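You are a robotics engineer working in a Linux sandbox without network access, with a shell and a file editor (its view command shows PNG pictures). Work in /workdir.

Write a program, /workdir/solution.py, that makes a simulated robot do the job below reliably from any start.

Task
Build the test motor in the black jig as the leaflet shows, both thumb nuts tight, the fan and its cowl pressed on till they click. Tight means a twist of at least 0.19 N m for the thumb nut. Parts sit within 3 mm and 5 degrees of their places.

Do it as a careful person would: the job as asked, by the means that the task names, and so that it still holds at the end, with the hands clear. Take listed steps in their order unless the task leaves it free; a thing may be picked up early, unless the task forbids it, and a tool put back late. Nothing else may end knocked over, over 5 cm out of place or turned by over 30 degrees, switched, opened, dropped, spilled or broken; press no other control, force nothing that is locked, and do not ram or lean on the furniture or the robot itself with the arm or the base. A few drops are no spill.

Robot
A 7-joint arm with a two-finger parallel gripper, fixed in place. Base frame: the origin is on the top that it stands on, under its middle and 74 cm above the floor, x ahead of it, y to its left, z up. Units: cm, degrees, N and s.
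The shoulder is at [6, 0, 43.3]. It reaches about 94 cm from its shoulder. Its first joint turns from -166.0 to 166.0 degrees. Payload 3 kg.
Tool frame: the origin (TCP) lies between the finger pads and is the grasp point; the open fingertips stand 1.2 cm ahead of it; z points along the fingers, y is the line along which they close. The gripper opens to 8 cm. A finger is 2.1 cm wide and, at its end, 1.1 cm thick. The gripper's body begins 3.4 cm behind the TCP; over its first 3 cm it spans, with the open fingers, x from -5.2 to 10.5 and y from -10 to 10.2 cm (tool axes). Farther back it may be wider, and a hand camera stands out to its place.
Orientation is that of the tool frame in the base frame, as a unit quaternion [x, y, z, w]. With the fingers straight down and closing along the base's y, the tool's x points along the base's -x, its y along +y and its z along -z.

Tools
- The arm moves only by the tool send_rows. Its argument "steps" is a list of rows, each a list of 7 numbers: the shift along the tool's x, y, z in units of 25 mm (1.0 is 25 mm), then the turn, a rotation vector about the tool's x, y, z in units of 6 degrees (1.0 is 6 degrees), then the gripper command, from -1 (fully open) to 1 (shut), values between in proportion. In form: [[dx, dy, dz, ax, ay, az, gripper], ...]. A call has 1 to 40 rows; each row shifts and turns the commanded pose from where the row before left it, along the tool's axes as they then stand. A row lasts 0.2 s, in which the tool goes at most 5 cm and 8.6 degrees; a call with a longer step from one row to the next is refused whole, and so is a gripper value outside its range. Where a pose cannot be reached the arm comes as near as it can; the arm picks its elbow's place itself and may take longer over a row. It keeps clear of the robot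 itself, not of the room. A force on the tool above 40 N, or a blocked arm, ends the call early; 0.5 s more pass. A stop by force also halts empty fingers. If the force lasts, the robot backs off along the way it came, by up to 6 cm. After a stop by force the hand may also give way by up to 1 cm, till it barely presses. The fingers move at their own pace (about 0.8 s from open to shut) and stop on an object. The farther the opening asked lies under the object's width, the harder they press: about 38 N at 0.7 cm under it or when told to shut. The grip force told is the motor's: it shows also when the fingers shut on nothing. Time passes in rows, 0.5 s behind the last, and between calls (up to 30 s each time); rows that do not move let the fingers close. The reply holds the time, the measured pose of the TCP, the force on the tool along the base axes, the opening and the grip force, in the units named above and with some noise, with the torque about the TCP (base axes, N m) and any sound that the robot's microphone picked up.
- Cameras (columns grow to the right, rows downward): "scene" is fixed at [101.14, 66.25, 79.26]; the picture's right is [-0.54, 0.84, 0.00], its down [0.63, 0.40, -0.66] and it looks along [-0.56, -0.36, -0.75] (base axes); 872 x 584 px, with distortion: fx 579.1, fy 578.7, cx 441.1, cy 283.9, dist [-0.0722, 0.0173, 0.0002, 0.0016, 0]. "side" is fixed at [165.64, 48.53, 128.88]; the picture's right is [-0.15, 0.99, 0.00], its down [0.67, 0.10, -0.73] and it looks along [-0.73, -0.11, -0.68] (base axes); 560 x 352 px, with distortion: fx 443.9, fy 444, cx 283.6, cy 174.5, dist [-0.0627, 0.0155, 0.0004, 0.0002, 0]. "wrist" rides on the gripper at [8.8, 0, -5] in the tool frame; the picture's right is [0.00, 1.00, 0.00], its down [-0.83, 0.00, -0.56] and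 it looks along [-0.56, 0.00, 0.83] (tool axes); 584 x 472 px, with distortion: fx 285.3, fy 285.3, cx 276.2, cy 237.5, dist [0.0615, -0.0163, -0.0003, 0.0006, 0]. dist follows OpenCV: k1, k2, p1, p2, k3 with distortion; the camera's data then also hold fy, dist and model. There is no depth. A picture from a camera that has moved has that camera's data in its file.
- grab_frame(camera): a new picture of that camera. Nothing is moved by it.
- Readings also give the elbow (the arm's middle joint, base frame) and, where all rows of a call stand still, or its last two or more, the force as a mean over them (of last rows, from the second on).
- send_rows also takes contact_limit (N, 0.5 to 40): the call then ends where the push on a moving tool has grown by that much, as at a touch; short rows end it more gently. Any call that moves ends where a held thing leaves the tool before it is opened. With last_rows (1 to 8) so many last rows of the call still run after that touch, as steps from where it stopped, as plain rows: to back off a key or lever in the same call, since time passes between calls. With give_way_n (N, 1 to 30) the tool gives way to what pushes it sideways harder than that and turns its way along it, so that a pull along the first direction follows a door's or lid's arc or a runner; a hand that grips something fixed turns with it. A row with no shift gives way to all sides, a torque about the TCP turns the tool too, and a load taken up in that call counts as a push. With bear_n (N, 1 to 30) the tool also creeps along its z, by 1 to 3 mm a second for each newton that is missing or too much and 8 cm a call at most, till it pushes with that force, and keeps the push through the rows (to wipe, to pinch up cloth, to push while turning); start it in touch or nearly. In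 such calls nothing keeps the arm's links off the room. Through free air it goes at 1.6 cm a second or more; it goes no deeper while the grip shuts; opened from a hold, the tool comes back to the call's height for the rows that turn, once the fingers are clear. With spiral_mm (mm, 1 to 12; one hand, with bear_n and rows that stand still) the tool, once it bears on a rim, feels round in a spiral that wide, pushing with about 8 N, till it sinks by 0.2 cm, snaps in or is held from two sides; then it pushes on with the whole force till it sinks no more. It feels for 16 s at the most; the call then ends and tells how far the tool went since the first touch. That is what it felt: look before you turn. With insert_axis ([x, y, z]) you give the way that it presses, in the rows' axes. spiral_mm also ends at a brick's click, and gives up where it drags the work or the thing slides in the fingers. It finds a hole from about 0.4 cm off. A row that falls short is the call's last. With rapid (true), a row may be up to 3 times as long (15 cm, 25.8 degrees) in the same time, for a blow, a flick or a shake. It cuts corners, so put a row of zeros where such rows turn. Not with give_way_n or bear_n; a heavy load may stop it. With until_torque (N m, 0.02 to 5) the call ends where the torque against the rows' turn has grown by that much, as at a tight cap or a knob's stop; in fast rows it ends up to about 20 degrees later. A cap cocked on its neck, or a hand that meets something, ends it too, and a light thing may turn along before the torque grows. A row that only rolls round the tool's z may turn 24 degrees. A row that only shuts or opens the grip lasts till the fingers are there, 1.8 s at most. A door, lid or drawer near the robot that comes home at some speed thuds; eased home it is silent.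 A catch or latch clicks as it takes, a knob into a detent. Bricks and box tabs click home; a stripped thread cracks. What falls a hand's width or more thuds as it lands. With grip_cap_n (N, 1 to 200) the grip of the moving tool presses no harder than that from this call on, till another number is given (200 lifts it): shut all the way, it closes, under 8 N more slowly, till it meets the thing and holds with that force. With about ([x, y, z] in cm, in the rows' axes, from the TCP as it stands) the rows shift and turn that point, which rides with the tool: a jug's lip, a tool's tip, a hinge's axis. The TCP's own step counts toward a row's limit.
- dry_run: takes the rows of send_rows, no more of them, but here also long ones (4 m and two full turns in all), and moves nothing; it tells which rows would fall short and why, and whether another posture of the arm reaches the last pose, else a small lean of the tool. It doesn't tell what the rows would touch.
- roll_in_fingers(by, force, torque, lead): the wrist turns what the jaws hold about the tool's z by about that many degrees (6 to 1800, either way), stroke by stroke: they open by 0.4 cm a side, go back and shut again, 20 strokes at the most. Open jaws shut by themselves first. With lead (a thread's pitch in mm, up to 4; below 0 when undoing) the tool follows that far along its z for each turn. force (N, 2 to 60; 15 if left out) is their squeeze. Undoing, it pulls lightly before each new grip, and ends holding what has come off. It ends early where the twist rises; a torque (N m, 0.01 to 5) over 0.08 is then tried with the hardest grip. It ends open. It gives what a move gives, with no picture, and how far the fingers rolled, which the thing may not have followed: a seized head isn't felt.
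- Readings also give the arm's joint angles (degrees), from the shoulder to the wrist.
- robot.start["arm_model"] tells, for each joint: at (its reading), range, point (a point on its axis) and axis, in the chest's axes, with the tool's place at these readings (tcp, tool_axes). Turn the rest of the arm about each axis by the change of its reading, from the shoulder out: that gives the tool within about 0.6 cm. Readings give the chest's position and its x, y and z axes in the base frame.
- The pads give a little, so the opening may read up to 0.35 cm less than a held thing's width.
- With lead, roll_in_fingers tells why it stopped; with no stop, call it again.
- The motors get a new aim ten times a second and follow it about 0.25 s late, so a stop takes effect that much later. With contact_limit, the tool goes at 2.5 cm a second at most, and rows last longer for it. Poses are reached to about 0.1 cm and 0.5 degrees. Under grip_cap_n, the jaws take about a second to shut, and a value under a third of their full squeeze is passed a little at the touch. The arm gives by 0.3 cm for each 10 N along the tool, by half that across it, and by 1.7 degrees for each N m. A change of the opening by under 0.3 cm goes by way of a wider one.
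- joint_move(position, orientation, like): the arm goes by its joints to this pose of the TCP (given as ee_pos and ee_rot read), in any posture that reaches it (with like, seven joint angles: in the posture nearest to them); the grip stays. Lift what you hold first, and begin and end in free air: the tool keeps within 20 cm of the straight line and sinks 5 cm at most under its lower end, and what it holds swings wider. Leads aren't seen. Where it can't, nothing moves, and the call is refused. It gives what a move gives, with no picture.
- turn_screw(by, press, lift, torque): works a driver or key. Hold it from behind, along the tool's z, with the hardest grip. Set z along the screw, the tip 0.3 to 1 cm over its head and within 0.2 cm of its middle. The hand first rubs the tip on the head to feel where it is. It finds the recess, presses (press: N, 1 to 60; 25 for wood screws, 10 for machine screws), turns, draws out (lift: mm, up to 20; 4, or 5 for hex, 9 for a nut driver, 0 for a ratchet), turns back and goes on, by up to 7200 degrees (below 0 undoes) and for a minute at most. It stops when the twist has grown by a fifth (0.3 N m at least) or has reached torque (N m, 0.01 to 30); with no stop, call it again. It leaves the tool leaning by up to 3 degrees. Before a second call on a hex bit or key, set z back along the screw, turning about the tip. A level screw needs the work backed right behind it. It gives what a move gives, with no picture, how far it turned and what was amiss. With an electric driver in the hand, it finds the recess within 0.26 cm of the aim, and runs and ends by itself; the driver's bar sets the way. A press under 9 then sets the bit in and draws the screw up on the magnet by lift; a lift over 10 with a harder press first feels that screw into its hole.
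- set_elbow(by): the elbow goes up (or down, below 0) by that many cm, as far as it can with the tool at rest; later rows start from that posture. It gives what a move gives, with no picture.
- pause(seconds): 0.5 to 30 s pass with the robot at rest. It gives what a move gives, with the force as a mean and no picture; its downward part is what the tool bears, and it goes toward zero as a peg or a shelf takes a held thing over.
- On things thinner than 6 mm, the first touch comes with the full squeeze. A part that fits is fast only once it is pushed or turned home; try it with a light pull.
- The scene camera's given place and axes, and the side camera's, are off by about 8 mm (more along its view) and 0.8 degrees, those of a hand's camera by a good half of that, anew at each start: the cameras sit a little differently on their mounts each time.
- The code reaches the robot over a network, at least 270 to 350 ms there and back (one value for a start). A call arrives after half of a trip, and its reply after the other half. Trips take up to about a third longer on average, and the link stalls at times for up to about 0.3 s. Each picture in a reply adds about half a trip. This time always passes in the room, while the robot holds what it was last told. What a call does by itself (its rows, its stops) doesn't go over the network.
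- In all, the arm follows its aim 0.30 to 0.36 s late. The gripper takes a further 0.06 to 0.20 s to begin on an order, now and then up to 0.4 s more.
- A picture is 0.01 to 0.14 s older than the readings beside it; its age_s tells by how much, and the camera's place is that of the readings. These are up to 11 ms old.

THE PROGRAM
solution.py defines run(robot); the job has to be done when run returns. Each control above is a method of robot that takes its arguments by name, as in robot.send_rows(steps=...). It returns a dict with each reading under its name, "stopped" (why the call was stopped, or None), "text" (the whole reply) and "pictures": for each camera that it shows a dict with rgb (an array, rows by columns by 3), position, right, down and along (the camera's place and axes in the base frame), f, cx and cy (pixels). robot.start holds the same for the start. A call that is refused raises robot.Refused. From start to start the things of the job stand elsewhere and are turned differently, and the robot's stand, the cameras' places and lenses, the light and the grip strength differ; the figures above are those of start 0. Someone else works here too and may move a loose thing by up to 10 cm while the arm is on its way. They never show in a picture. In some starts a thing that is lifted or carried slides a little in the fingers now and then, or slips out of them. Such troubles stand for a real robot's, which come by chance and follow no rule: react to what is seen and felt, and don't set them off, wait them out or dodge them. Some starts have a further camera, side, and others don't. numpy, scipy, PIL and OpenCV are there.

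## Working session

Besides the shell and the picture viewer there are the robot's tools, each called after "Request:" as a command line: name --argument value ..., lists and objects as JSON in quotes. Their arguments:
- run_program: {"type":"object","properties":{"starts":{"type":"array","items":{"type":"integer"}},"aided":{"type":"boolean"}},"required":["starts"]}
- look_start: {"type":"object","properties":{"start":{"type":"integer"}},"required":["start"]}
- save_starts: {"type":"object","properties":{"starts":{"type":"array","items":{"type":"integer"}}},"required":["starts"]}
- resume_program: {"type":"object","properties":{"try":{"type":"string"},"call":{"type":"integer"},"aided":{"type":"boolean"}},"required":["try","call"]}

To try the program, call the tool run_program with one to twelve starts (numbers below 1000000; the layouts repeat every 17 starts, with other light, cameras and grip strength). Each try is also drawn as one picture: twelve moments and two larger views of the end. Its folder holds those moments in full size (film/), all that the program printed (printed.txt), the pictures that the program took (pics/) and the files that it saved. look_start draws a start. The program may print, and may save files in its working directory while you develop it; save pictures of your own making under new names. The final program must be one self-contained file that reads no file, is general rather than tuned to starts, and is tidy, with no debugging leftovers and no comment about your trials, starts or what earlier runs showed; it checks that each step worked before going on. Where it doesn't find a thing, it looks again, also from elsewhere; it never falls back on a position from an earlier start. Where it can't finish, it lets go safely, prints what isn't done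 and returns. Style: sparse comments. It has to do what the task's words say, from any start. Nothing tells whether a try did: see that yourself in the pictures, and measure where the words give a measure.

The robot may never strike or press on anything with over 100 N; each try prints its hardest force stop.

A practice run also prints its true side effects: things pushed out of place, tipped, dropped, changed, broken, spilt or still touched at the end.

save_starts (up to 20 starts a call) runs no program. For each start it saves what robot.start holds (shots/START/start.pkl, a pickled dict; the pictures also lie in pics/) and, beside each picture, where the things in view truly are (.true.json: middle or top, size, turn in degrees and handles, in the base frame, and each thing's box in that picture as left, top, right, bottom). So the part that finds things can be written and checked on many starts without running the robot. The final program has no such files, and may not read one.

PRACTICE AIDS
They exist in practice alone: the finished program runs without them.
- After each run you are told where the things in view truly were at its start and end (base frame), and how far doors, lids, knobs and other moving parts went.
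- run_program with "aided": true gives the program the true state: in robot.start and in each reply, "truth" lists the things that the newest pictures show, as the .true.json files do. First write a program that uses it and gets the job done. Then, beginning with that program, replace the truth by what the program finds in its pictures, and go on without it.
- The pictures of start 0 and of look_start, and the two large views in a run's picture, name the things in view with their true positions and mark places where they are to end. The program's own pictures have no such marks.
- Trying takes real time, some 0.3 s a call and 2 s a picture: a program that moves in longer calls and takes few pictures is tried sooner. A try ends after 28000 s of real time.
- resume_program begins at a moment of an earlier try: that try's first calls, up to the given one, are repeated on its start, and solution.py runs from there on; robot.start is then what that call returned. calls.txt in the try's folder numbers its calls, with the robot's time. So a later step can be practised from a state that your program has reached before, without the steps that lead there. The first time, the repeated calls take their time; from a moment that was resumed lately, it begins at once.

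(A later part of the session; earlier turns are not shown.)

```bash
cd /workdir && cat src/c_kin.py src/d_room.py
```

```text
# ---------------------------------------------------------------- arm geometry

def dot(a, b):
    return (a * b).sum(-1)


def swing(axis, angle, v):
    """Turns vectors about an axis by angles in radians."""
    cos, sin = np.cos(angle)[..., None], np.sin(angle)[..., None]
    return v * cos + np.cross(axis, v) * sin + axis * dot(axis, v)[..., None] * (1 - cos)


def angle_about(axis, v, goal):
    return np.arctan2(dot(axis, np.cross(v, goal)), dot(v, goal) - dot(axis, v) * dot(axis, goal))


def two_turns(first, second, v, goal, branch):
    """Angles about two square axes, the second applied first, that bring v to goal; nan where none do."""
    a, b = dot(first, goal), dot(second, v)
    rest = dot(v, v) - a * a - b * b
    side = branch * np.sqrt(np.where(rest > 0, rest, np.nan))
    middle = a[..., None] * first + b[..., None] * second + side[..., None] * np.cross(first, second)
    return angle_about(first, middle, goal), angle_about(second, v, middle)


class Kinematics:
    def __init__(self, start):
        model, chest = start["arm_model"], vec(*start["chest position"])
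        self.at = vec(*model["at"])
        self.low, self.high = np.array(model["range"], float).T
        self.points = np.array(model["point"]) + chest
        self.axes = np.array(model["axis"]) / norm(model["axis"])[:, None]
        self.tool = frame(model["tcp"] + chest, turn(rotvec(np.array(model["tool_axes"]).T)))
        self.shoulder = self.points[0]

    def forward(self, joints):
        """Tool poses, joint points and joint axes for rows of joint angles."""
        pose = np.tile(np.eye(4), (len(joints), 1, 1))
        points, axes = [], []
        for point, axis, angle in zip(self.points, self.axes, (joints - self.at).T):
            points.append(pose[:, :3, :3] @ point + pose[:, :3, 3])
            axes.append(pose[:, :3, :3] @ axis)
            step = np.tile(np.eye(4), (len(joints), 1, 1))
            step[:, :3, :3] = turn(angle[:, None] * axis)
            step[:, :3, 3] = point - step[:, :3, :3] @ point
            pose = pose @ step
        return pose @ self.tool, np.stack(points, 1), np.stack(axes, 1)

    def postures(self, pose):
        """Rows of all joint angles that reach a pose, in steps of the last joint."""
        axes, points = self.axes, self.points
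        shoulder, elbow, wrist = points[0], points[3], points[4]
        move = pose @ inverse(self.tool)
        last = np.radians(np.arange(self.low[6] + 4, self.high[6] - 4, 1.5) - self.at[6])
        seen = points[6] + swing(axes[6], last, carry(inverse(move), shoulder[None]) - points[6]) - wrist
        upper, fore = (v - axes[3] * dot(axes[3], v) for v in (shoulder - elbow, wrist - elbow))
        cos = (dot(upper, upper) + dot(fore, fore) - dot(seen, seen)) / (2 * norm(upper) * norm(fore))
        inner = angle_about(axes[3], fore, upper)
        bend = inner - np.sign(inner) * np.arccos(np.where(abs(cos) < 0.999, cos, np.nan))
        branches = vec((1, 1), (1, -1), (-1, 1), (-1, -1)).T[..., None]
        roll, pitch = two_turns(axes[4], axes[5], seen,
                                elbow + swing(axes[3], -bend, shoulder - elbow) - wrist, branches[0])

        def by_shoulder(v):
            for axis, angle in zip(axes[3:], (bend, roll, pitch, last)):
                v = swing(axis, -angle, v)
            return v @ move[:3, :3].T

        base, lift = two_turns(axes[0], axes[1], axes[2] + 0 * seen, by_shoulder(axes[2]), branches[1])
        swivel = angle_about(axes[2], axes[1], swing(axes[1], -lift, swing(axes[0], -base, by_shoulder(axes[1]))))
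        joints = np.stack(np.broadcast_arrays(base, lift, swivel, bend, roll, pitch, last), -1).reshape(-1, 7)
        middle = (self.low + self.high) / 2
        joints = middle + wrap(np.degrees(joints[np.isfinite(joints).all(1)]) + self.at - middle)
        return joints[((joints > self.low + 3) & (joints < self.high - 3)).all(1) & (abs(joints[:, [2, 4]]) < 110).all(1)]

    def solve(self, pose, near=None):
        """The easiest posture for a pose, or the one nearest to given angles; None if there is none."""
        joints = self.postures(pose)
        if not len(joints):
            return None
        room = np.minimum(joints - self.low, self.high - joints)
        cost = (np.maximum(15 - room, 0) ** 2).sum(1) * 10
        if near is None:
            cost += joints[:, 2] ** 2 + 0.15 * joints[:, 4] ** 2
        else:
            cost += ((joints - near) ** 2).sum(1)
        return joints[cost.argmin()]


def shell(low, high, step=1.0):
    """Points on the faces of a box."""
    ticks = [np.linspace(a, b, int(np.ceil(abs(b - a) / step)) + 1) for a, b in zip(low, high)]
    grid = np.stack(np.meshgrid(*ticks), -1).reshape(-1, 3)
    return grid[(np.isclose(grid, low) | np.isclose(grid, high)).any(1)]


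def balls(points, radius=0.0):
    return np.c_[points, np.full(len(points), radius)]


def hand_balls():
    """The gripper's body with its camera and flange, as centres and radii in the tool frame."""
    round_part = np.linspace((0, -5.8, -7.7), (0, 6.2, -7.0), 9)
    box = shell((-3.15, -10.1, -10), (3.15, 10.25, -3.4), 1.3)
    box = box[norm(box[:, None] - round_part).min(1) > 4.6]
    fittings = [shell((-5.25, -1.7, -8), (-3.5, 1.7, -4.45), 1.8), shell((7.5, -1.4, -8.5), (10.6, 1.4, -5.1), 1.7)]
    return np.vstack([balls(round_part, 4.75), balls(np.vstack([box, *fittings])),
                      vec((5.8, 0, -8.2, 0.7), (0, 0, -13, 5), (0, 0, -18, 5.5), (0, 0, -24, 6), (-4.2, -4.2, -12.7, 3.8))])


HAND = hand_balls()


def finger_points(opening):
    finger = np.vstack([shell((-1.05, 0, -0.4), (1.05, 1.1, 1.2), 1.1), shell((-1.05, 0, -3.4), (1.05, 2.3, -0.4), 1.2)])
    finger[:, 1] += opening / 2
    return np.vstack([finger, finger * (1, -1, 1)])


def link_balls(points, axes):
    """Centres and radii of balls that cover the wrist, the forearm and the elbow."""
    elbow, wrist, knuckle = points[:, 3], points[:, 4], points[:, 6] - 10.7 * axes[:, 6]
    centres = [wrist, wrist + 7 * axes[:, 5], (wrist + knuckle) / 2, wrist - 10 * axes[:, 4] + 6 * axes[:, 5],
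               wrist - 19 * axes[:, 4], wrist - 28 * axes[:, 4], elbow]
    return np.stack(centres, 1), vec(6.5, 6.5, 6.5, 6, 7, 7.5, 10)


# ---------------------------------------------------------------- moving

def inside_bench(bench, points):
    """How far points lie from the bench's front edge, or from where the mat ends."""
    along, across = np.moveaxis(carry(inverse(bench), points)[..., :2], -1, 0)
    return np.minimum(across + 17.5, 60 - abs(along))


NO_LOAD = np.zeros((0, 3))
MOST_FOLDED = 167


class Slipped(Failed):
    """The part has left the fingers."""


class Refused(Failed):
    """The arm would not make a move."""


class Arm:
    def __init__(self, robot, things):
        self.robot, self.things = robot, things
        self.kinematics = Kinematics(robot.start)
        self.opening = 8.0
        self.load = NO_LOAD
        self.bench = None
        self.trail, self.mishaps = [], []
        self.clicked = False
        self.note(robot.start)
        self.pose = self.measured

    def note(self, reply):
        self.reply = reply
        self.stopped = reply.get("stopped") or "out of reach" * ("out of reach" in reply.get("text", ""))
        self.clicked |= any(sound in str(reply.get("heard")) for sound in ("snap", "click"))
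        self.measured = frame(reply["ee_pos"], Rotation.from_quat(reply["ee_rot"]).as_matrix())
        self.joints = vec(*reply["joint angles"])
        self.width = reply["grip_width"]

    def obstacles(self, skip=()):
        return [thing for thing in self.things if thing.pose is not None and thing not in skip]

    def clearance(self, joints, opening=None, skip=(), load=None):
        """For rows of joint angles, the least gap to the room; the bench counts 2 cm lower."""
        tool, points, axes = self.kinematics.forward(np.atleast_2d(joints))
        fingers = finger_points(self.width if opening is None else opening)
        hand = np.vstack([HAND, balls(fingers), balls(self.load if load is None else load)])
        centres, radii = link_balls(points, axes)
        centres = np.concatenate([carry(tool, hand[:, :3]), centres], 1)
        radii = np.r_[hand[:, 3], radii]
        floor = (centres[..., 2] - radii).min(1)
        room = (gaps(self.obstacles(skip), centres, 14.0) - radii).min(1)
        return np.minimum(room, np.where(floor > 0.08, floor + 2, floor - 0.1))

    def posture(self, pose, near=None):
        return self.kinematics.solve(pose, near)

    def postures(self, poses):
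        """Joint angles that follow a list of poses without a change of posture, or None."""
        path = []
        for pose in poses:
            joints = self.posture(pose, path[-1] if path else None)
            if joints is None or path and abs(joints - path[-1]).max() > 40:
                return None
            path.append(joints)

    def waypoints(self, pose, joints):
        """A pose, and others above it, leaning or farther from the arm's column, and over the jig, with their postures."""
        outwards = level(heading(pose[:3, 3] - self.kinematics.shoulder))
        vias = [shifted(pose, UP * up + outwards * out) for up in (0.5, 3, 6, 10, 15, 22, 30) for out in (0, 7, 15)]
        vias += [frame(pose[:3, 3] + UP * up, turn(np.cross(UP, outwards) * 25) @ pose[:3, :3]) for up in (6, 12, 18)]
        vias += [hand_at(self.bench[:3, 3] + UP * height, heading(self.bench[:3, 3])) for height in (28, 40)]
        stops = [(via, self.posture(via, joints)) for via in vias[1:]]
        return [(pose, joints)] + [(via, q) for via, q in stops if q is not None and q[3] < MOST_FOLDED + 5]

    def route(self, goal, joints, barred):
        """The shortest and lowest way to a pose that keeps clear of the room, and a load over the bench."""
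        inside = min(5, *inside_bench(self.bench, vec(self.pose[:3, 3], goal[:3, 3]))) - 1 if len(self.load) else -np.inf
        enough = min(2.0, self.clearance([self.joints, joints]).min() - 0.15)

        @lru_cache(None)
        def leg(first, second):
            if second in barred and first == tuple(self.joints):
                return -np.inf
            sweep = np.linspace(first, second, int(abs(vec(*second) - first).max() / 2) + 2)
            strays = inside_bench(self.bench, self.kinematics.forward(sweep)[0][:, :3, 3]).min() < inside
            return min(self.clearance(sweep).min(), 0.5 if strays else np.inf)

        def cost(route):
            postures = np.array([self.joints] + [q for _, q in route])
            folded = (postures[1:-1, 3] > MOST_FOLDED).sum()
            return norm(np.diff(postures, axis=0)).sum() / 10 + len(route) + max(pose[2, 3] for pose, _ in route) / 3 + 30 * folded

        def routes():
            yield [(goal, joints)]
            firsts, lasts = self.waypoints(self.pose, self.joints), self.waypoints(goal, joints)
            yield from sorted(([first] * (first is not firsts[0]) + [last] * (last is not lasts[0]) + [lasts[0]]
                               for first, last in product(firsts, lasts)), key=cost)

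        best, best_gap = None, min(enough, 0.3)
        for route in routes():
            stops = [tuple(self.joints)] + [tuple(q) for _, q in route]
            legs = list(zip(stops, stops[1:]))
            if all(leg(*ends) >= best_gap for ends in legs[::2] + legs[1::2]):
                best, best_gap = route, min(leg(*ends) for ends in legs) + 0.1
                if best_gap > enough:
                    break
        if best is None:
            raise Failed("there is no clear way for the arm")
        return best

    def stages(self, pose, joints):
        """Splits a move so that no piece of it swings a load far."""
        sweep, up = np.linspace(self.joints, joints, 40)[:-2], self.pose[2, :3]
        for tool, q in zip(self.kinematics.forward(sweep)[0], sweep):
            if len(self.load) and tool[2, :3] @ up < np.cos(np.radians(13)):
                up = tool[2, :3]
                yield tool, q
        yield pose, joints

    def travel(self, goal, joints=None):
        """Goes through free air to a pose."""
        joints = self.posture(goal) if joints is None else joints
        if joints is None:
            raise Failed("a pose is out of reach")
        barred = []
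        while True:
            try:
                for pose, q in self.route(goal, joints, barred):
                    for stage in self.stages(pose, q):
                        self.jump(*stage)
                return
            except Refused:
                barred.append(tuple(q))
                if len(barred) > 5:
                    raise

    def rise(self):
        """Lifts the hand over all parts."""
        lowest = carry(self.pose, np.vstack([HAND[:, :3], finger_points(8), self.load]))[:, 2].min()
        if lowest < 13:
            stops = self.waypoints(raised(self.pose, 13 - lowest), self.joints)[1:]
            self.travel(*min(stops, key=lambda stop: norm(stop[1] - self.joints)
                             + 99 * (self.clearance(stop[1])[0] < 2 or stop[1][3] > MOST_FOLDED)))

    def jump(self, pose, joints=None):
        """One move by the joints, which ends more exactly than rows do; a short one may go by rows instead."""
        joints = self.joints if joints is None else joints
        try:
            self.note(self.robot.joint_move(position=pose[:3, 3].tolist(), like=joints.tolist(),
                                            orientation=Rotation.from_matrix(pose[:3, :3]).as_quat().tolist()))
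            self.pose = self.measured if self.stopped else pose
            self.check_load()
        except self.robot.Refused as refusal:
            if abs(joints - self.joints).max() > 25 or norm(pose[:3, 3] - self.pose[:3, 3]) > 9:
                raise Refused(f"a move was refused: {refusal}")
            self.slide(pose, 1.0, contact_limit=8)
        if self.stopped:
            raise Failed(f"a move was stopped: {self.stopped}")

    def check_load(self):
        self.trail = self.trail[-1:] + [self.measured[:3, 3]]
        if len(self.load) and self.width < 0.3:
            self.pose = self.measured
            raise Slipped("the part slipped out of the fingers")

    def rows(self, rows, **options):
        grip = float(np.clip(1 - self.opening / 4, -1, 1))
        self.note(self.robot.send_rows(steps=[[*map(float, row), grip] for row in rows], **options))
        self.check_load()

    def slide(self, goal, pace=2.0, **options):
        """Goes straight to a pose, pace cm a row; tells whether it got there without a stop."""
        start = self.pose
        shift, spin = goal[:3, 3] - start[:3, 3], rotvec(start[:3, :3].T @ goal[:3, :3])
        count = int(np.clip(np.ceil(max(norm(shift) / pace, norm(spin) / 6)), 1, 40))
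        self.rows([[*(shift @ start[:3, :3] @ turn(spin * i / count) / count / 2.5), *(spin / count / 6)]
                   for i in range(count)], **options)
        if "out of reach" in self.stopped:
            goal = self.measured
        elif self.stopped:
            done = (self.measured[:3, 3] - start[:3, 3]) @ shift / max(shift @ shift, 1e-6)
            goal = frame(start[:3, 3] + shift * done, start[:3, :3] @ turn(spin * np.clip(done, 0, 1)))
        self.pose = goal
        return not self.stopped

    def lower(self, height, pace, limit):
        """Goes straight down to a height, or till it pushes with the limit; gives how far above that it ended."""
        self.slide(raised(self.pose, height - self.pose[2, 3]), pace, contact_limit=limit)
        return self.measured[2, 3] - height

    def grip(self, opening):
        self.opening = opening
        self.rows([[0] * 6])

    def roll(self, **options):
        self.note(self.robot.roll_in_fingers(**options))
        self.pose, self.opening = self.measured, self.width
        self.check_load()
```

```bash
cd /workdir && cat src/e_plan.py src/f_sight.py
```

```text
# ---------------------------------------------------------------- planning grasps

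ANY_HEADING = range(0, 360, 10)
ANY_LEAN = 0, -15, 15, -30, 30, -42, 42, -52, -58
RIGHTING_LEANS = -52, -58, -42, 30, 42, -30, 15, -15

# Where a part is gripped (x and z on it), its width there, the hand's headings against its long axis and
# the height that the fingertips stay over. The first grip is the one to mount it with; the others serve to move it.
Grip = namedtuple("Grip", "x z width headings floor", defaults=[0])
EAR_GRIP = Grip(4.3, 1.4, 2.4, (0, 180))
GRIPS = {
    "front shield": [Grip(STUD, 7.1, 1.1, (90, 270)), Grip(STUD, 7.1, 1.1, (0, 45, 65, 115, 135, 180, 225, 245, 295, 315))],
    "bearing": [Grip(0, 1.45, 2.6, ANY_HEADING)],
    "stator": [Grip(0, 5.0, 4.6, ANY_HEADING)],
    "rotor": [Grip(0, 9.4, 1.0, ANY_HEADING)],
    "housing": [Grip(0, 6.5, 5.6, ANY_HEADING)],
    "rear shield": [Grip(0, 1.6, 5.7, (0, 180)), Grip(0, 1.6, 5.7, (20, 38, 142, 160, 200, 218, 322, 340)), EAR_GRIP],
    "nut": [Grip(0, 2.7, 2.5, ANY_HEADING)],
    "fan": [Grip(0, 2.25, 1.6, ANY_HEADING, 0.8)],
    "cowl": [Grip(0, 2.3, 5.7, ANY_HEADING)],
}
RIGHTING_GRIPS = {
    **GRIPS,
    "bearing": [Grip(0, 0.9, 2.6, ANY_HEADING)],
    "stator": [Grip(0, 4.0, 4.6, ANY_HEADING)],
    "housing": [Grip(0, 5.6, 5.6, ANY_HEADING)],
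    "rear shield": [EAR_GRIP],
    "fan": [Grip(0, 0.6, 4.2, ANY_HEADING)],
}


def hand_poses(part, grip, lean):
    """Poses of the hand at a part with level jaws; at a lying part, those that come from its top end."""
    sin, cos = abs(np.sin(np.radians(lean))), np.cos(np.radians(lean))
    lowest = grip.floor + 1.2 * cos + 1.05 * sin + (0.35 if part.kind == "bearing" and lean else 0.22)
    back = -np.sign(lean) * max(1.2 * sin - 1.05 * cos, 0)
    poses = []
    for end, angle in product({grip.x, -grip.x}, grip.headings):
        point, jaws = carry(part.pose, vec((end, 0, grip.z)))[0], part.pose[:3, :3] @ level(angle + 90)
        yaw = heading(jaws) - 90
        pose = hand_at(vec(*point[:2], max(point[2], lowest)) + back * level(yaw), yaw, lean)
        inwards = grip is not EAR_GRIP or pose[:2, 2] @ (part.middle - point)[:2] > -0.1
        if abs(jaws[2]) < 0.12 and inwards and pose[:2, 2] @ part.pose[:2, 2] < 0.1:
            poses.append(pose)
    return poses


class Reach:
    """A pose of the hand at a part, with a straight way out of it."""

    def __init__(self, arm, part, pose, way, opening, skip):
        self.pose, self.way, self.opening = pose, way, opening
        self.above, self.held = shifted(pose, way), inverse(pose) @ part.pose
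        self.joints = arm.postures([shifted(pose, way * share) for share in (0, 0.3, 0.6, 1)])
        self.gap = -np.inf
        if self.joints is not None:
            self.gap = arm.clearance(self.joints, opening, (part, *skip), NO_LOAD).min()
        for mishap in arm.mishaps:
            if norm(mishap[:3, 3] - pose[:3, 3]) < 1.5 and norm(rotvec(mishap[:3, :3].T @ pose[:3, :3])) < 14:
                self.gap = min(self.gap, 1.5) - 0.4


def ways_out(part, pose, opening):
    """Straight moves that take the open fingers clear of a part: up, or backwards for a leaning hand."""
    directions = [UP]
    if pose[2, 2] > -0.8:
        back = -pose[:3, 2] * (1, 1, 0) / norm(pose[:2, 2])
        directions += [0.6 * UP + 0.8 * back, 0.2 * UP + 0.98 * back]
    between = carry(pose, shell((-1.05, -opening / 2 - 1, -3), (1.05, opening / 2 + 1, 1.2)))
    for direction in directions:
        lengths = np.arange(2, 14, 0.25)
        clear = gaps([part], between + lengths[:, None, None] * direction).min(1) > 1.5
        yield direction * lengths[clear.argmax()]


def best_reach(arm, part, poses, opening, skip=(), enough=1.5):
    """Of some poses of the hand at a part, the one with the most room and the easiest posture; or None."""
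    options, roll = [], (arm.kinematics.low[6] + arm.kinematics.high[6]) / 2
    for pose in poses:
        joints = arm.posture(pose)
        if joints is not None and (gaps([part], carry(pose, HAND[:, :3])) - HAND[:, 3]).min() > 0.1:
            gap = arm.clearance(joints, opening, (part, *skip), NO_LOAD)[0]
            strain = 2e-3 * (abs(joints[2]) + abs(joints[4]) / 2 + abs(joints[6] - roll) / 3)
            options.append((min(gap, enough) - strain, gap, strain, pose))
    best, best_merit = None, -np.inf
    for merit, gap, strain, pose in sorted(options, key=lambda option: -option[0]):
        if gap > 0 and merit > best_merit + 0.05:
            for way in ways_out(part, pose, opening):
                reach = Reach(arm, part, pose, way, opening, skip)
                merit = min(reach.gap, enough) - strain - 0.03 * norm(way[:2])
                if reach.gap > 0 and merit > best_merit + 0.05:
                    best, best_merit = reach, merit
    return best


def plan_grasp(arm, part, grips, leans, good=0.7, skip=()):
    """The first of the grasps with a good gap round it, or else the roomiest; None if there is none."""
    best = None
    for lean in leans:
        for grip in grips:
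            reach = best_reach(arm, part, hand_poses(part, grip, lean), min(grip.width + 1.5, 8), skip)
            if reach and (not best or reach.gap > best.gap):
                best, best.width = reach, grip.width
            if best and best.gap > good:
                return best
    return best


def any_grasp(part):
    """The grips and leans that serve to move a part as it is now."""
    return (GRIPS[part.kind], ANY_LEAN) if part.standing else (RIGHTING_GRIPS[part.kind], RIGHTING_LEANS)


def room(reach):
    return reach.gap if reach else 0.0


Sweep = namedtuple("Sweep", "merit poses joints end")
FREEING = 10


def plan_sweep(arm, part, rake, held):
    """The best way to push a part into the open with the far ear of the rear shield, held so; or None."""
    load = carry(held, rake.shape.lines[::3, :3])
    gripped_end = np.sign(inverse(held)[0, 3])
    others = arm.obstacles((part, rake))
    lengths = np.arange(0, 21.0)
    sweeps = []
    for yaw, side in product(range(0, 360, 10), (-1, 1)):
        push, back = level(yaw + 90) * side, level(yaw) * gripped_end
        places = part.middle * (1, 1, 0) + lengths[:, None] * push
        radius = norm((carry(part.pose, part.shape.lines[:, :3]) - places[0])[:, :2]).max()
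        start = raised(upright(*places[0], yaw) @ upright(4.4 * gripped_end, -side * (1.9 + radius)), 0.2) @ inverse(held)
        way_in = [shifted(start, back * distance) for distance in (9, 6, 3, 0)]
        joints = arm.postures(way_in)
        if joints is None or arm.clearance(joints, EAR_GRIP.width, (rake,), load).min() < 0.25:
            continue
        clear = np.minimum(gaps(others, places + UP), inside_bench(arm.bench, places) - 2) - radius
        openness = np.minimum(gaps(others, places + 8 * UP), gaps(others, places + UP) - radius + 1).clip(max=5)
        q, gap = joints[-1], arm.clearance(joints, EAR_GRIP.width, (part, rake), load).min()
        for length, place, spare, merit in list(zip(lengths, places, clear, openness))[1:]:
            end = shifted(start, push * (length + 0.7))
            q = arm.posture(end, q)
            if q is None or spare < min(clear[0], 0.4):
                break
            gap = min(gap, arm.clearance(q, EAR_GRIP.width, (part, rake), load)[0])
            if gap < 0.25:
                break
            if length > 2:
                poses = [way_in[0], start, end, shifted(end, -push), shifted(end, 0.8 * UP - push)]
                sweeps.append(Sweep(merit + 2 * min(gap, 0.8) - 0.08 * length, poses, joints[0], place))
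    here, best = part.pose, None
    for sweep in sorted(sweeps, key=lambda sweep: -sweep.merit)[:12]:
        part.pose = shifted(here, sweep.end - carry(here, part.shape.middle[None])[0] * (1, 1, 0))
        sweep = sweep._replace(merit=sweep.merit + 10 * min(room(plan_grasp(arm, part, *any_grasp(part), skip=(rake,))), 0.7))
        best = max(best or sweep, sweep, key=lambda sweep: sweep.merit)
        if best.merit > FREEING:
            break
    part.pose = here
    return best


@contextmanager
def without(things):
    """Plans as if some things were gone."""
    poses = [thing.pose for thing in things]
    for thing in things:
        thing.pose = None
    try:
        yield
    finally:
        for thing, pose in zip(things, poses):
            thing.pose = pose


# ---------------------------------------------------------------- looking

SEARCH_ORDER = ["housing", "stator", "bearing", "nut", "rear shield", "front shield", "cowl", "block", "fan", "rotor"]
# Merits of a match: worth a closer look, enough after that, enough among known things, and enough in any case.
HINT, FAIR, GOOD, CLEAR = 0.04, 0.13, 0.2, 0.3


class Sight:
    """Finds things with the cameras and keeps their poses up to date."""

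    def __init__(self, arm):
        self.arm, self.things = arm, arm.things
        self.mount = inverse(arm.measured) @ View(arm.robot.start["pictures"]["wrist"]).pose
        self.bench = None
        self.unseen = Thing("unseen")
        self.leaflet = Thing("leaflet room")
        self.jig = [Thing("jig"), Thing("jig fittings")]
        self.stand = Thing("stand", np.eye(4))
        self.things += [self.stand, *self.jig, self.leaflet, self.unseen]

    def snap(self, camera="wrist"):
        view = View(self.arm.robot.grab_frame(camera=camera)["pictures"][camera])
        if camera == "wrist":
            view.hand, view.pose = self.arm.pose, self.arm.pose @ self.mount
            for finger in np.split(finger_points(self.arm.width), 2):
                pixels = view.project(carry(view.hand, np.vstack([finger, finger - 2 * UP])))
                cv2.fillConvexPoly(view.free, cv2.convexHull(pixels.astype(np.int32)), 0)
            view.free = cv2.erode(view.free, np.ones((9, 9)))
        return view

    def screens(self, *skip):
        """The things that may hide others."""
        return self.arm.obstacles((self.unseen, self.leaflet, *skip))

    def look_at(self, point, distance, yaw=None, lean=-15, spread=90):
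        """A picture of a point from about that distance and direction; None if the arm cannot get there."""
        yaw = heading(point) if yaw is None else yaw
        changes = [(turned, leant, farther) for turned in range(-spread, spread + 1, 15)
                   for leant in (0, 12, -12, 25, -25, 40) for farther in (0, 5)]
        refusals = 0
        for turned, leant, farther in sorted(changes, key=lambda c: abs(c[0]) / 2 + abs(c[1]) + 4 * c[2]):
            pose = hand_at(point, yaw + turned, lean + leant)
            pose = shifted(pose, -pose[:3, :3] @ (self.mount[:3, 2] * (distance + farther) + self.mount[:3, 3]))
            joints = self.arm.posture(pose)
            if joints is not None and joints[3] < MOST_FOLDED and self.arm.clearance(joints)[0] > 1.5 and refusals < 3:
                try:
                    self.arm.travel(pose, joints)
                    return self.snap()
                except Slipped:
                    raise
                except Failed:
                    refusals += 1
        return None

    def place_bench(self, pose):
        self.bench = self.arm.bench = self.unseen.pose = self.jig[0].pose = self.jig[1].pose = pose

    def find_bench(self):
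        """Finds the jig, the leaflet behind it and the wall; gives the leaflet's pose against the jig's."""
        cameras = [name for name in ("scene", "side") if name in self.arm.robot.start["pictures"]]
        for aside in (0, 0, 25, -50):
            if aside:
                self.arm.jump(upright(0, 0, 0, aside) @ raised(self.arm.pose, max(42 - self.arm.pose[2, 3], 0)))
            for view in map(self.snap, cameras):
                merit, jig, _ = search(SHAPES["jig"], grid(upright(40, 0), 70, 130, 0.5), [view], count=3)
                if merit < 0.25:
                    continue
                bench = max((jig, jig @ upright(0, 0, 0, 180)), key=lambda pose: view.sample(
                    view.project(grid(pose @ upright(0, 23), 80, 6, 1)), view.colour("mat")).mean())
                merit, leaflet, _ = search(SHAPES["leaflet"], grid(bench @ upright(0, 27), 60, 22, 0.7), [view], count=3,
                                           yaws=heading(bench[:3, 0]) + np.arange(-20, 21, 4))
                if merit > 0.15:
                    self.place_bench(bench)
                    self.leaflet.pose = shifted(leaflet, -2 * bench[:3, 1])
                    self.things.append(Thing("wall", bench))
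                    return inverse(bench) @ leaflet
        raise Failed("the jig and the leaflet were not found")

    def survey(self):
        outwards = np.sign(self.bench[:3, 0] @ self.bench[:3, 3])
        out = heading(self.bench[:3, 0] * outwards)
        stops = [(0, -3, 0), (20, -3, 0), (36, -3, 0), (36, 15, 0), (20, 15, 0), (0, 15, 0),
                 (-12, 15, 180), (-28, 15, 180), (-28, -3, 180), (-12, -3, 180)]
        views = [self.look_at(carry(self.bench, vec((along * outwards, across, 0)))[0], 36, out + turned, -12)
                 for along, across, turned in stops]
        return [view for view in views if view]

    def under_stand(self):
        views = [self.look_at(vec(x, y, 0), 34, yaw, 22) for x, y, yaw in ((13, 0, 180), (12, 12, 215), (8, 17, 255))]
        return [view for view in views if view]

    def calibrate(self, views):
        """Measures the jig's pose and the hand camera's place on its mount together."""
        shape, fittings = self.jig[0].shape, self.jig[1]
        corners = shell((-7.5, -3.5, 3), (7.5, 3.5, 3), 7.5)
        seen = []
        for view in views:
            if view.shows(view.project(carry(self.bench, corners))).mean() > 0.8:
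                merit, pose, _ = search(shape, grid(self.bench, 9, 9, 0.4), [view], count=1,
                                        yaws=heading(self.bench[:3, 0]) + np.arange(-8, 9, 4))
                if merit > 0.05:
                    fittings.pose = pose
                    pose, support, _ = fit(shape, pose, [view], (0.5, 0.5, 0.5, 1, 1, 2), [fittings], (6, 4, 3, 2))
                    if support > 0.3:
                        seen.append((view, view.project(carry(pose, corners))))
        if len(seen) < 4:
            raise Failed("the hand camera did not see the jig often enough")

        def misses(x):
            points = carry(self.bench @ upright(x[0], x[1], 0, x[2]), corners)
            return np.ravel([view.project(points, view.hand @ nudged(self.mount, x[3:])) - pixels for view, pixels in seen])

        x = least_squares(misses, np.zeros(9), loss="soft_l1").x
        self.place_bench(self.bench @ upright(x[0], x[1], 0, x[2]))
        self.mount = nudged(self.mount, x[3:])
        for view in views:
            view.pose = view.hand @ self.mount
        pose, _, change = fit(shape, self.bench, views, (1, 1, 0, 0, 0, 2), [fittings], (3, 2, 1.5, 1.5),
                              mount_slack=(0.4, 0.4, 0.4, 0.6, 0.6, 0.6))
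        self.place_bench(pose)
        self.mount = self.mount @ change

    def explore(self):
        """Finds the fixtures and all parts."""
        leaflet = self.find_bench()
        views = self.survey()
        out = heading(self.bench[:3, 3])
        for turned, lean in (110, -10), (55, -35), (0, 10), (-55, -35), (-110, -10), (180, -30):
            views += filter(None, [self.look_at(self.bench[:3, 3] + 3 * UP, 22, out + turned, lean, 30)])
        self.calibrate(views)
        rough = self.bench @ leaflet
        fine, support, _ = fit(SHAPES["leaflet"], rough, views, (2, 2, 0, 0, 0, 3), self.screens(), (20, 10, 3, 2))
        self.leaflet.pose = fine if support > 0.55 else shifted(rough, -1.5 * self.bench[:3, 1])
        for more, least in product((list, self.under_stand), (CLEAR, GOOD)):
            views += more() if self.missing() and least == CLEAR else []
            for thing in self.missing():
                match = self.match(thing, [thing.shape], [self.mat()], views)
                thing.pose = match.pose if match.merit > least else None
        for thing in self.missing():
            self.hunt(thing, [thing.shape], [self.mat()], views)
        self.unseen.pose = None

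    def mat(self):
        """The places on the mat that nothing takes up."""
        places = grid(self.bench @ upright(0, 7), 108, 48, 0.4)
        screens = self.screens()
        places = places[(gaps(screens, places + 0.7 * UP, 1.0) > 0.6) & (gaps([self.leaflet], places) > -1.5)]
        return places[gaps([other for other in screens if other.kind == "rotor"], places + 5 * UP, 1.0) > 0.6]

    def missing(self):
        things = [thing for thing in self.things if thing.pose is None and thing.kind in SEARCH_ORDER]
        return sorted(things, key=lambda thing: SEARCH_ORDER.index(thing.kind))

    def match(self, thing, looks, regions, views):
        """The best match of a thing's looks in some sets of places; in doubt it is taken to stand."""
        matches = [search(look, places, views, self.screens(thing)) for look in looks for places in regions]
        return max(matches, key=lambda match: match.merit * (1.3 if match.shape is looks[0] else 1))

    def examine(self, thing, looks, regions, point, views):
        """The best match round a point in closer pictures, also for a thing that has come to rest on another."""
        screens = self.screens(thing)
        views = facing(self.look_round(point, 22) + views, point, [self.stand])[:3]
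        regions = [places[norm(places[:, :2] - point[:2]) < 7] for places in regions]
        resting = self.match(thing, looks, regions, views)
        if resting.merit > CLEAR or len(looks) == 1:
            return resting
        places = np.vstack([grid(frame((*point[:2], height)), 11, 11, 0.5) for height in np.arange(0, 4.1, 0.8)])
        matches = [search(look, places, views, screens) for look in looks]
        propped = best_match(loosened(match, views, screens) for match in [resting, *matches] if match.merit > 0)
        return propped if propped.merit > 1.2 * resting.merit + 0.03 else resting

    def hunt(self, thing, looks, regions, views):
        """Follows up the best matches for a thing; tells whether it was found."""
        for _ in range(3):
            match = self.match(thing, looks, regions, views)
            if match.merit < HINT:
                break
            point = carry(match.pose, match.shape.middle[None])[0]
            if match.merit < CLEAR or match.shape is not looks[0]:
                match = self.examine(thing, looks, regions, point, views)
            if match.merit > FAIR:
                thing.pose, thing.shape = match.pose, match.shape
                return True
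            regions = [places[norm(places[:, :2] - point[:2]) > 5] for places in regions]
        return False

    def recognise(self, part, view):
        """How well a view shows a part near its last pose, and the pose that it shows."""
        screens, spin = self.screens(part), 6 * bool(part.shape.period)
        pose, support = (refit if spin else fit)(part.shape, part.pose, [view], (0.6, 0.6, 0, 0, 0, spin), screens,
                                                 (16, 3, 2, 1.5))[:2]
        return support * likeness(part.shape, pose[None], [view], screens)[0], pose

    def in_view(self, part, view):
        points = carry(part.pose, part.shape.spots[0][1])
        return view.shows(view.project(points)).mean() > 0.8 and behind(self.screens(part), view.eye, points).mean() < 0.3

    def review(self, view, target):
        """Checks the loose parts in a view and finds those that were moved; tells whether all had stayed."""
        doubted = []
        for part in self.screens() if view else ():
            if part.loose and norm(part.middle - view.eye) < 42 and self.in_view(part, view):
                merit, pose = self.recognise(part, view)
                if merit < 1.5 * HINT:
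                    doubted.append((part, part.middle))
                elif part is target:
                    part.pose = pose
        for part, middle in doubted:
            self.find_again(part, [middle])
        return all(norm(part.middle - middle) < 0.5 for part, middle in doubted)

    def find_again(self, part, trail, ledges=NO_LOAD):
        """Looks for a part from two sides along a trail, then all over the bench and under the stand."""
        part.pose, self.unseen.pose = None, self.bench
        try:
            self.arm.rise()
            spots = np.linspace(trail[0], trail[-1], int(norm(trail[-1] - trail[0]) / 18) + 1) * (1, 1, 0)
            views = [view for spot in spots for view in self.look_round(spot, 34)]
            for more, farthest in (list, 16), (self.survey, np.inf), (self.under_stand, np.inf):
                views += more()
                regions = [places[norm(places[:, None, :2] - spots[:, :2]).min(1) < farthest] for places in (self.mat(), ledges)]
                if self.hunt(part, LOOKS[part.kind], regions, views):
                    return
        finally:
            self.unseen.pose = None
        raise Failed(f"the {part.kind} was not found")

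    def look_round(self, point, distance):
        """Pictures of a point from two sides; from low down if it lies under the stand."""
        if behind([self.stand], point + 30 * UP, point[None])[0]:
            views = [self.look_at(point, 32, heading(vec(-10, 0, 0) - point) + turned, 25, 15) for turned in (-20, 20)]
        else:
            views = [self.look_at(point, distance, heading(point) + turned, -15) for turned in (-50, 50)]
        return [view for view in views if view]

    def in_hand(self, part, held):
        """The part's pose in the fingers, which let it slide and turn between them only, and the fit's support."""
        view, spin = self.snap(), 6 * bool(part.shape.period)
        pose, support = refit(part.shape, view.hand @ held, [view], (0.5, 0.03, 0.6, 0.3, 6, spin), self.screens(part),
                              (24, 10, 4, 3, 2), held)
        seen = inverse(view.hand) @ pose
        ray, shift = self.mount[:3, 3] / norm(self.mount[:3, 3]), (seen @ inverse(held))[:3, 3]
        if norm(np.cross(ray, shift)) < 0.15:
            seen = shifted(seen, -ray * (ray @ shift))
        return seen, support

    def in_seat(self, part):
        """Where a part that was just put in shows from two sides and from here; None if it does not show."""
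        views, spin = [self.snap(), *self.look_round(part.middle, 21)], 3 * bool(part.shape.period)
        pose, support, _ = fit(part.shape, part.pose, views, (0.4, 0.4, 0.4, 3, 3, spin), self.screens(part), (16, 4, 3, 2))
        return pose if support > 0.3 else None


def offset(shape, pose, other, depth=np.inf):
    """How far a part's edges, to a depth under its top, lie apart in two poses, but for turns that its shape allows."""
    change, points = inverse(other) @ pose, shape.lines[shape.lines[:, 2] > shape.height - depth, :3]
    yaw = heading(change[:3, 0])
    change = change @ upright(0, 0, 0, (wrap(yaw, shape.period) if shape.period else 0) - yaw)
    return np.percentile(norm(carry(change, points) - points), 90)
```

```bash
cd /workdir && cat src/g_job.py
```

```text
# ---------------------------------------------------------------- the job

# The leaflet's steps: the part, its seat in the jig (x and the height of its foot),
# how far above the seat its close fit begins, how far above it a light push may end, and the hand's lean.
Step = namedtuple("Step", "kind x z entry play lean", defaults=[0.27, 0])
STEPS = [
    Step("front shield", 0, 3.0, 0.7),
    Step("bearing", 0, 3.75, 0.55, 0.47, -52),
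    Step("stator", 0, 4.0, 0.3),
    Step("rotor", 0, 1.6, 3.4),
    Step("bearing", 0, 9.25, 3.65),
    Step("housing", 0, 4.0, 5.0),
    Step("rear shield", 0, 9.9, 3.0),
    Step("nut", STUD, 11.2, 1.2, 0.87),
    Step("nut", -STUD, 11.2, 1.2, 0.87),
    Step("fan", 0, 11.6, 1.3, 0.77),
    Step("cowl", 0, 11.2, 0.5, 0.37),
]
NUT_TORQUE, PROOF_TORQUE = 0.27, 0.24
FASTENED = "nut", "fan", "cowl"
SEATED = 0.42
RAKE_LEANS = -52, -42, 30, 15


class Job:
    def __init__(self, robot):
        self.parts = [Thing(step.kind, loose=True) for step in STEPS]
        self.arm = Arm(robot, [*self.parts, Thing("block")])
        self.sight = Sight(self.arm)
        self.motor = []
        self.base = None
        self.part = self.held = self.taken = self.width = None

    def build(self):
        self.sight.explore()
        self.base = self.sight.bench
        for step in STEPS[len(self.motor):]:
            if step.kind in ("front shield", "rear shield"):
                self.persist(self.prepare)
            self.persist(self.add, step)

    def persist(self, action, *arguments):
        for tries_left in range(6, -1, -1):
            try:
                self.tidy()
                return action(*arguments)
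            except Failed as trouble:
                if not tries_left:
                    raise
                print(f"Trying again: {trouble}.")

    def tidy(self):
        """After a mishap, puts down what is held, or finds what was lost."""
        arm, part = self.arm, self.part
        if part and arm.width < 0.3:
            trail, self.part, arm.load = arm.trail, None, NO_LOAD
            arm.grip(8)
            self.sight.find_again(part, trail, self.ledges(part))
        elif part:
            self.set_down(GRIPS[part.kind][0], 0)
        for part in self.parts:
            if part.pose is None:
                self.sight.find_again(part, [self.base[:3, 3]], self.ledges(part))

    def ledges(self, part):
        """Places over the bench where a part may have been caught."""
        seats = [raised(self.base @ upright(step.x, 0, step.z), height)[:3, 3] for step in STEPS if step.kind == part.kind
                 for height in np.arange(0, step.entry + 0.5, 0.3)]
        return np.vstack([seats, grid(raised(self.base, 3), 14, 6, 0.4), grid(raised(self.base, 4), 10, 5, 0.4)])

    def prepare(self):
        """Brings out the parts that the hand could not get at when their turn comes."""
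        motor = Thing("motor")
        self.arm.things.append(motor)
        try:
            for index, part in enumerate(self.parts):
                for _ in range(8 * part.loose):
                    motor.pose = self.base if index > 2 else None
                    reach = plan_grasp(self.arm, part, *any_grasp(part), good=0.4, skip=self.parts[:index])
                    motor.pose = None
                    if room(reach) > 0.4 or self.bring_out(part, GRIPS[part.kind][0], 0):
                        break
        finally:
            self.arm.things.remove(motor)

    def add(self, step):
        seat = self.base @ upright(step.x, 0, step.z)
        part = min((part for part in self.parts if part.loose and part.kind == step.kind),
                   key=lambda part: offset(part.shape, part.pose, seat))
        if step.kind in FASTENED or offset(part.shape, part.pose, seat, 5) > SEATED:
            self.fetch(step.kind, GRIPS[step.kind][0], step.lean)
            part = self.part
            self.mount(step, seat)
        if step.kind not in FASTENED:
            self.inspect(part, seat)
        part.loose = False
        self.motor.append(part)

    def fetch(self, kind, grip, lean):
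        """Takes a part with a grip and a lean, first moving it to a clear place where they need that."""
        for _ in range(8):
            parts = [part for part in self.parts if part.loose and part.kind == kind]
            parts = [part for part in parts if part.middle[2] > 3 and norm((part.middle - self.base[:3, 3])[:2]) < 8] or parts
            rooms = [room(plan_grasp(self.arm, part, [grip], [lean])) * part.standing for part in parts]
            if max(rooms) <= 0.5:
                self.bring_out(max(parts, key=lambda part: room(plan_grasp(self.arm, part, *any_grasp(part)))), grip, lean)
            elif self.pick(parts[np.argmax(rooms)], [grip], [lean]):
                return
        raise Failed(f"the {kind} could not be taken")

    def bring_out(self, part, grip, lean):
        """One move towards having a part stand in a clear place; tells whether it does now."""
        def graspable():
            return room(plan_grasp(self.arm, part, *any_grasp(part))) > 0.25

        if graspable():
            if self.pick(part, *any_grasp(part)):
                self.set_down(grip, lean)
                return part.standing
            return False
        others = sorted((other for other in self.parts if other.loose and other is not part and other.pose is not None),
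                        key=lambda other: norm(other.middle - part.middle))
        for plan, count in product((graspable, lambda: self.rake_lean(part)), range(5)):
            with without([other for other in others[:count] if plan is graspable or other.kind != "rear shield"]):
                found = plan()
            if found and count:
                self.bring_out(others[count - 1], GRIPS[others[count - 1].kind][0], 0)
            elif found:
                self.rake(part, found)
            if found:
                return False
        raise Failed(f"the hand cannot get at the {part.kind}")

    def rake_lean(self, part):
        """The lean to hold the rear shield with, so that it can push a part into the open; or None."""
        rake = next(other for other in self.parts if other.kind == "rear shield")
        model = Thing(rake.kind, np.eye(4))
        for lean in RAKE_LEANS if rake.loose and rake is not part else ():
            sweep = plan_sweep(self.arm, part, rake, inverse(hand_poses(model, EAR_GRIP, lean)[0]))
            if sweep and sweep.merit > FREEING:
                return lean
        return None

    def rake(self, part, lean):
        """Pushes a part out from under the stand with the rear shield."""
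        arm, sight = self.arm, self.sight
        if not sight.review(sight.look_at(part.middle, 30, heading(-part.middle), 25), part):
            return
        self.fetch("rear shield", EAR_GRIP, lean)
        self.check_hold()
        sweep = plan_sweep(arm, part, self.part, self.held)
        if not sweep:
            raise Failed(f"the {part.kind} cannot be pushed out")
        start = part.middle
        arm.travel(raised(sweep.poses[0], 0.8), sweep.joints)
        arm.jump(sweep.poses[0])
        for index, pose in enumerate(sweep.poses[1:]):
            if not arm.slide(pose, 0.6, contact_limit=7) and not index:
                arm.slide(sweep.poses[0])
                raise Failed("the rear shield met something under the stand")
        part.pose = shifted(part.pose, sweep.end - start * (1, 1, 0))
        self.set_down(GRIPS["rear shield"][0], 0)
        sight.find_again(part, [sweep.end])

    def pick(self, part, grips, leans):
        """Grips and lifts a part; tells whether that worked."""
        arm, sight = self.arm, self.sight
        if not sight.review(sight.look_at(part.middle, 28), part):
            return False
        reach = plan_grasp(arm, part, grips, leans)
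        if not reach:
            return False
        arm.mishaps.append(reach.pose)
        arm.grip(reach.opening)
        arm.travel(reach.above, reach.joints[-1])
        if not sight.review(sight.snap(), part):
            return False
        pose = part.pose @ inverse(reach.held)
        arm.travel(shifted(pose, reach.way), reach.joints[-1])
        if arm.slide(pose, 0.5, contact_limit=5):
            arm.grip(0)
        if arm.opening or abs(arm.width + 0.12 - reach.width) > 0.3:
            arm.grip(reach.opening)
            arm.slide(shifted(pose, reach.way))
            sight.find_again(part, [part.middle])
            return False
        held, part.shape = reach.held, SHAPES[part.kind]
        if not part.shape.period:
            held = held @ upright(0, 0, 0, heading(held[1, :3]) - 90)
        self.part, self.taken, self.width, part.pose = part, held, reach.width, None
        self.hold(held)
        arm.mishaps.pop()
        if not arm.slide(raised(pose, 0.5), 0.25, contact_limit=8):
            self.let_go(reach)
            raise Failed(f"the {part.kind} is stuck")
        arm.slide(shifted(arm.pose, reach.way), 1.0)
        return True

    def hold(self, held):
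        self.held = held
        self.arm.load = carry(held, self.part.shape.lines[::3, :3])

    def check_hold(self):
        """Measures how the part lies in the fingers; gives how far it has shifted since the last time."""
        before = self.held
        held, support = self.sight.in_hand(self.part, before)
        if support < 0.2:
            return np.inf
        self.hold(held)
        return offset(self.part.shape, held, before)

    def holds_well(self):
        """Whether the part lies in the fingers nearly as it was taken; a nut has to lie along the wrist's axis."""
        x, _, z = (self.held @ inverse(self.taken))[:3, 3]
        tilt = tilt_of(inverse(self.taken) @ self.held)
        return abs(z) < 0.7 and (abs(x) < 0.25 and tilt < 4 if self.part.kind == "nut" else abs(x) < 0.6 and tilt < 10)

    def plan_release(self, pose, skip=(), spare=1.0, yaws=None):
        """The roomiest way to hold the part at a pose, with the turns that its shape allows."""
        part = self.part
        part.pose = pose
        poses = [pose @ upright(0, 0, 0, yaw) @ inverse(self.held) for yaw in yaws or range(0, 360, part.shape.period or 10)]
        reach = best_reach(self.arm, part, poses, min(self.width + spare, 8), skip)
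        part.pose = None
        return reach

    def let_go(self, reach):
        arm, part = self.arm, self.part
        part.pose, arm.load, self.part = arm.pose @ self.held, NO_LOAD, None
        arm.grip(reach.opening)
        arm.slide(shifted(arm.pose, reach.way), 1.0)

    def clear_places(self):
        bench, things = self.sight.bench, self.arm.obstacles()
        places = grid(bench @ upright(0, 5), 76, 22, 2.0)
        space = np.minimum(gaps(things, places + UP, 13.0), gaps(things, places + 6.5 * UP, 13.0))
        space = np.minimum(space, gaps([Thing("motor", bench)], places + 6.5 * UP, 15.0) - 2)
        merit = space - 0.05 * norm(places - self.arm.pose[:3, 3]) - 0.6 * np.maximum(abs(norm(places) - 54) - 14, 0)
        return peaks(spread(places, [heading(bench[:3, 0])]), merit + 30, 20, 6.0)

    def plan_set_down(self, grip, lean):
        """A place for the held part, as nearly upright as the hand can turn it, where it can be taken again."""
        part, places = self.part, self.clear_places()
        jaws, fingers = self.held[1, :3], self.held[2, :3]
        steepness = 180 - tilt_of(self.held)
        for tilt in sorted({max(steepness - most, 0) for most in (68, 58, 52, 42, 32)}):
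            rest = max((frame(rotation=turn(jaws * angle)) for angle in (tilt, -tilt)), key=lambda rest: -rest[2, :3] @ fingers)
            rest = raised(rest, -carry(rest, part.shape.lines[:, :3])[:, 2].min() * (tilt > 0))
            best, best_gap = None, 0.3
            for index, (place, yaw) in enumerate(product(places, range(0, 360 if tilt else part.shape.period or 1, 45))):
                reach = self.plan_release(place @ upright(0, 0, 0, yaw) @ rest, (), 1.5, [0] if tilt else None)
                if room(reach) > best_gap:
                    part.pose = place @ upright(0, 0, 0, yaw)
                    gap = min(reach.gap, max(room(plan_grasp(self.arm, part, [grip], [lean])), 0.35))
                    part.pose = None
                    if gap > best_gap:
                        best, best_gap = reach, gap
                if best_gap > max(1.2 - 0.03 * index, 0.6):
                    break
            if best:
                return best
        raise Failed(f"there is no clear place for the {part.kind}")

    def set_down(self, grip, lean):
        arm, part = self.arm, self.part
        self.check_hold()
        reach = self.plan_set_down(grip, lean)
        planned = reach.pose @ self.held
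        arm.travel(raised(reach.pose, 2))
        self.check_hold()
        goal = planned @ inverse(self.held)
        arm.jump(raised(goal, 2))
        arm.lower(goal[2, 3] - 0.8, 0.15, 3)
        self.let_go(reach)
        part.pose = planned
        if tilt_of(planned) > 1:
            self.sight.find_again(part, [part.middle])

    def mount(self, step, seat):
        arm, part = self.arm, self.part
        top = max([3.7] + [other.pose[2, 3] + other.shape.height for other in self.motor])
        lift = top + 1.2 - step.z
        skip, spare, yaws = (self.motor[:1], 0.7, (90, 270)) if step.lean else ((), 1.2, None)
        reach = self.plan_release(seat, skip, spare, yaws)
        if not reach:
            raise Failed(f"there is no room for the hand with the {part.kind}")
        seat = reach.pose @ self.held
        for attempt in range(4):
            arm.travel(raised(reach.pose, lift))
            reach = self.check_hold() < np.inf and self.holds_well() and self.plan_release(seat, skip, spare, [0])
            if not reach:
                raise Failed(f"the {part.kind} slid in the fingers")
            arm.jump(raised(reach.pose, lift))
            if self.insert(step, reach.pose, attempt > 0):
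                break
            arm.slide(raised(arm.pose, reach.pose[2, 3] + lift - arm.pose[2, 3]), 0.5)
        else:
            raise Failed(f"the {part.kind} did not go in")
        if step.kind == "nut" and not self.tighten(reach, seat):
            self.unscrew()
            raise Failed("the nut did not get tight on its seat")
        reach.way = UP * (max(top, step.z + part.shape.height) + 3.2 - reach.pose[2, 3])
        self.let_go(reach)
        part.pose = seat

    def insert(self, step, goal, feel):
        """Lowers the held part into its seat, if need be feeling round for it; tells whether it got there."""
        arm, depth = self.arm, goal[2, 3]

        def sinks(force):
            return arm.lower(depth - 0.5, 0.25, force) - 0.5 < step.play

        arm.clicked = False
        if arm.slide(raised(goal, step.entry + 0.5), 0.5, contact_limit=5):
            arm.jump(raised(goal, step.entry + 0.5))
        if not (sinks(4) or sinks(7)):
            if not feel:
                return False
            arm.rows([[0] * 6] * 3, bear_n=8, spiral_mm=4, insert_axis=(-UP @ arm.pose[:3, :3]).tolist())
            arm.pose = frame(arm.measured[:3, 3], arm.pose[:3, :3])
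            if not sinks(4) or step.entry < 3.2 and not arm.clicked and self.check_hold() > 0.35:
                return False
        if step.kind in ("fan", "cowl"):
            arm.lower(depth - 1.0, 0.15, 10 if arm.clicked else 22)
            return arm.clicked
        return True

    def tighten(self, reach, seat):
        """Runs a nut down and proves its twist with a slow turn; tells whether it is tight and on its seat."""
        arm = self.arm
        for count in range(12):
            arm.roll(by=1800, lead=1, torque=NUT_TORQUE, force=25)
            due = count > 1 or "twist" in arm.stopped
            self.unwind(reach)
            if due:
                arm.grip(0)
                arm.rows([[0, 0, 0, 0, 0, 0.15]] * 40, until_torque=PROOF_TORQUE)
                arm.pose = arm.measured
                if "torque" in arm.stopped:
                    self.hold(inverse(arm.pose) @ seat)
                    self.check_hold()
                    return (arm.pose @ self.held)[2, 3] < seat[2, 3] + SEATED
        return False

    def unwind(self, reach):
        """Turns the open fingers back round the nut, so that the wrist has room for the next turn."""
        arm = self.arm
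        arm.grip(reach.opening + 0.4)
        arm.slide(arm.pose @ upright(0, 0, 0, np.clip(reach.joints[0][6] - arm.joints[6], -170, 170)), contact_limit=5)
        arm.pose = arm.measured
        arm.slide(reach.pose, 0.3, contact_limit=5)

    def unscrew(self):
        arm = self.arm
        for _ in range(8):
            arm.roll(by=-1800, lead=-1, force=40)
            if arm.width < self.width + 0.3:
                break
        arm.grip(0)
        self.hold(self.taken)
        arm.slide(raised(arm.pose, 2.5), 0.5, contact_limit=6)

    def inspect(self, part, seat):
        arm, sight = self.arm, self.sight
        arm.grip(8)
        arm.jump(arm.pose)
        part.pose = sight.in_seat(part)
        if part.pose is None or offset(part.shape, part.pose, seat, 5) > SEATED:
            raise Failed(f"the {part.kind} does not sit in its place")
        part.pose = seat @ upright(0, 0, 0, 180 * (part.pose[:3, 0] @ seat[:3, 0] < 0))
        if part.kind == "front shield":
            views = [sight.look_at(part.middle, 19, heading(seat[:3, 0]) + turned, -25) for turned in (-60, 60)]
            part.pose, _, _ = fit(part.shape, seat, list(filter(None, views)), (0.3, 0.3, 0, 0, 0, 3),
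                                  sight.screens(part), (16, 4, 3, 2))
            self.base = raised(part.pose, -seat[2, 3])

    def withdraw(self, home):
        """Puts down what is still held and takes the hand away."""
        arm = self.arm
        for _ in range(3):
            with suppress(Failed):
                if self.part and arm.width > 0.3:
                    self.set_down(GRIPS[self.part.kind][0], 0)
        if self.part:
            with suppress(Failed):
                arm.lower(0, 0.5, 3)
            arm.load = NO_LOAD
            arm.grip(min(self.width + 1.5, 8))
        with suppress(Failed):
            if arm.bench is not None:
                arm.rise()
                arm.travel(home)


def run(robot):
    job = Job(robot)
    home = job.arm.pose
    try:
        job.build()
    except Failed as trouble:
        print(f"Not done: {', '.join(step.kind for step in STEPS[len(job.motor):])} ({trouble}).")
    job.withdraw(home)
```

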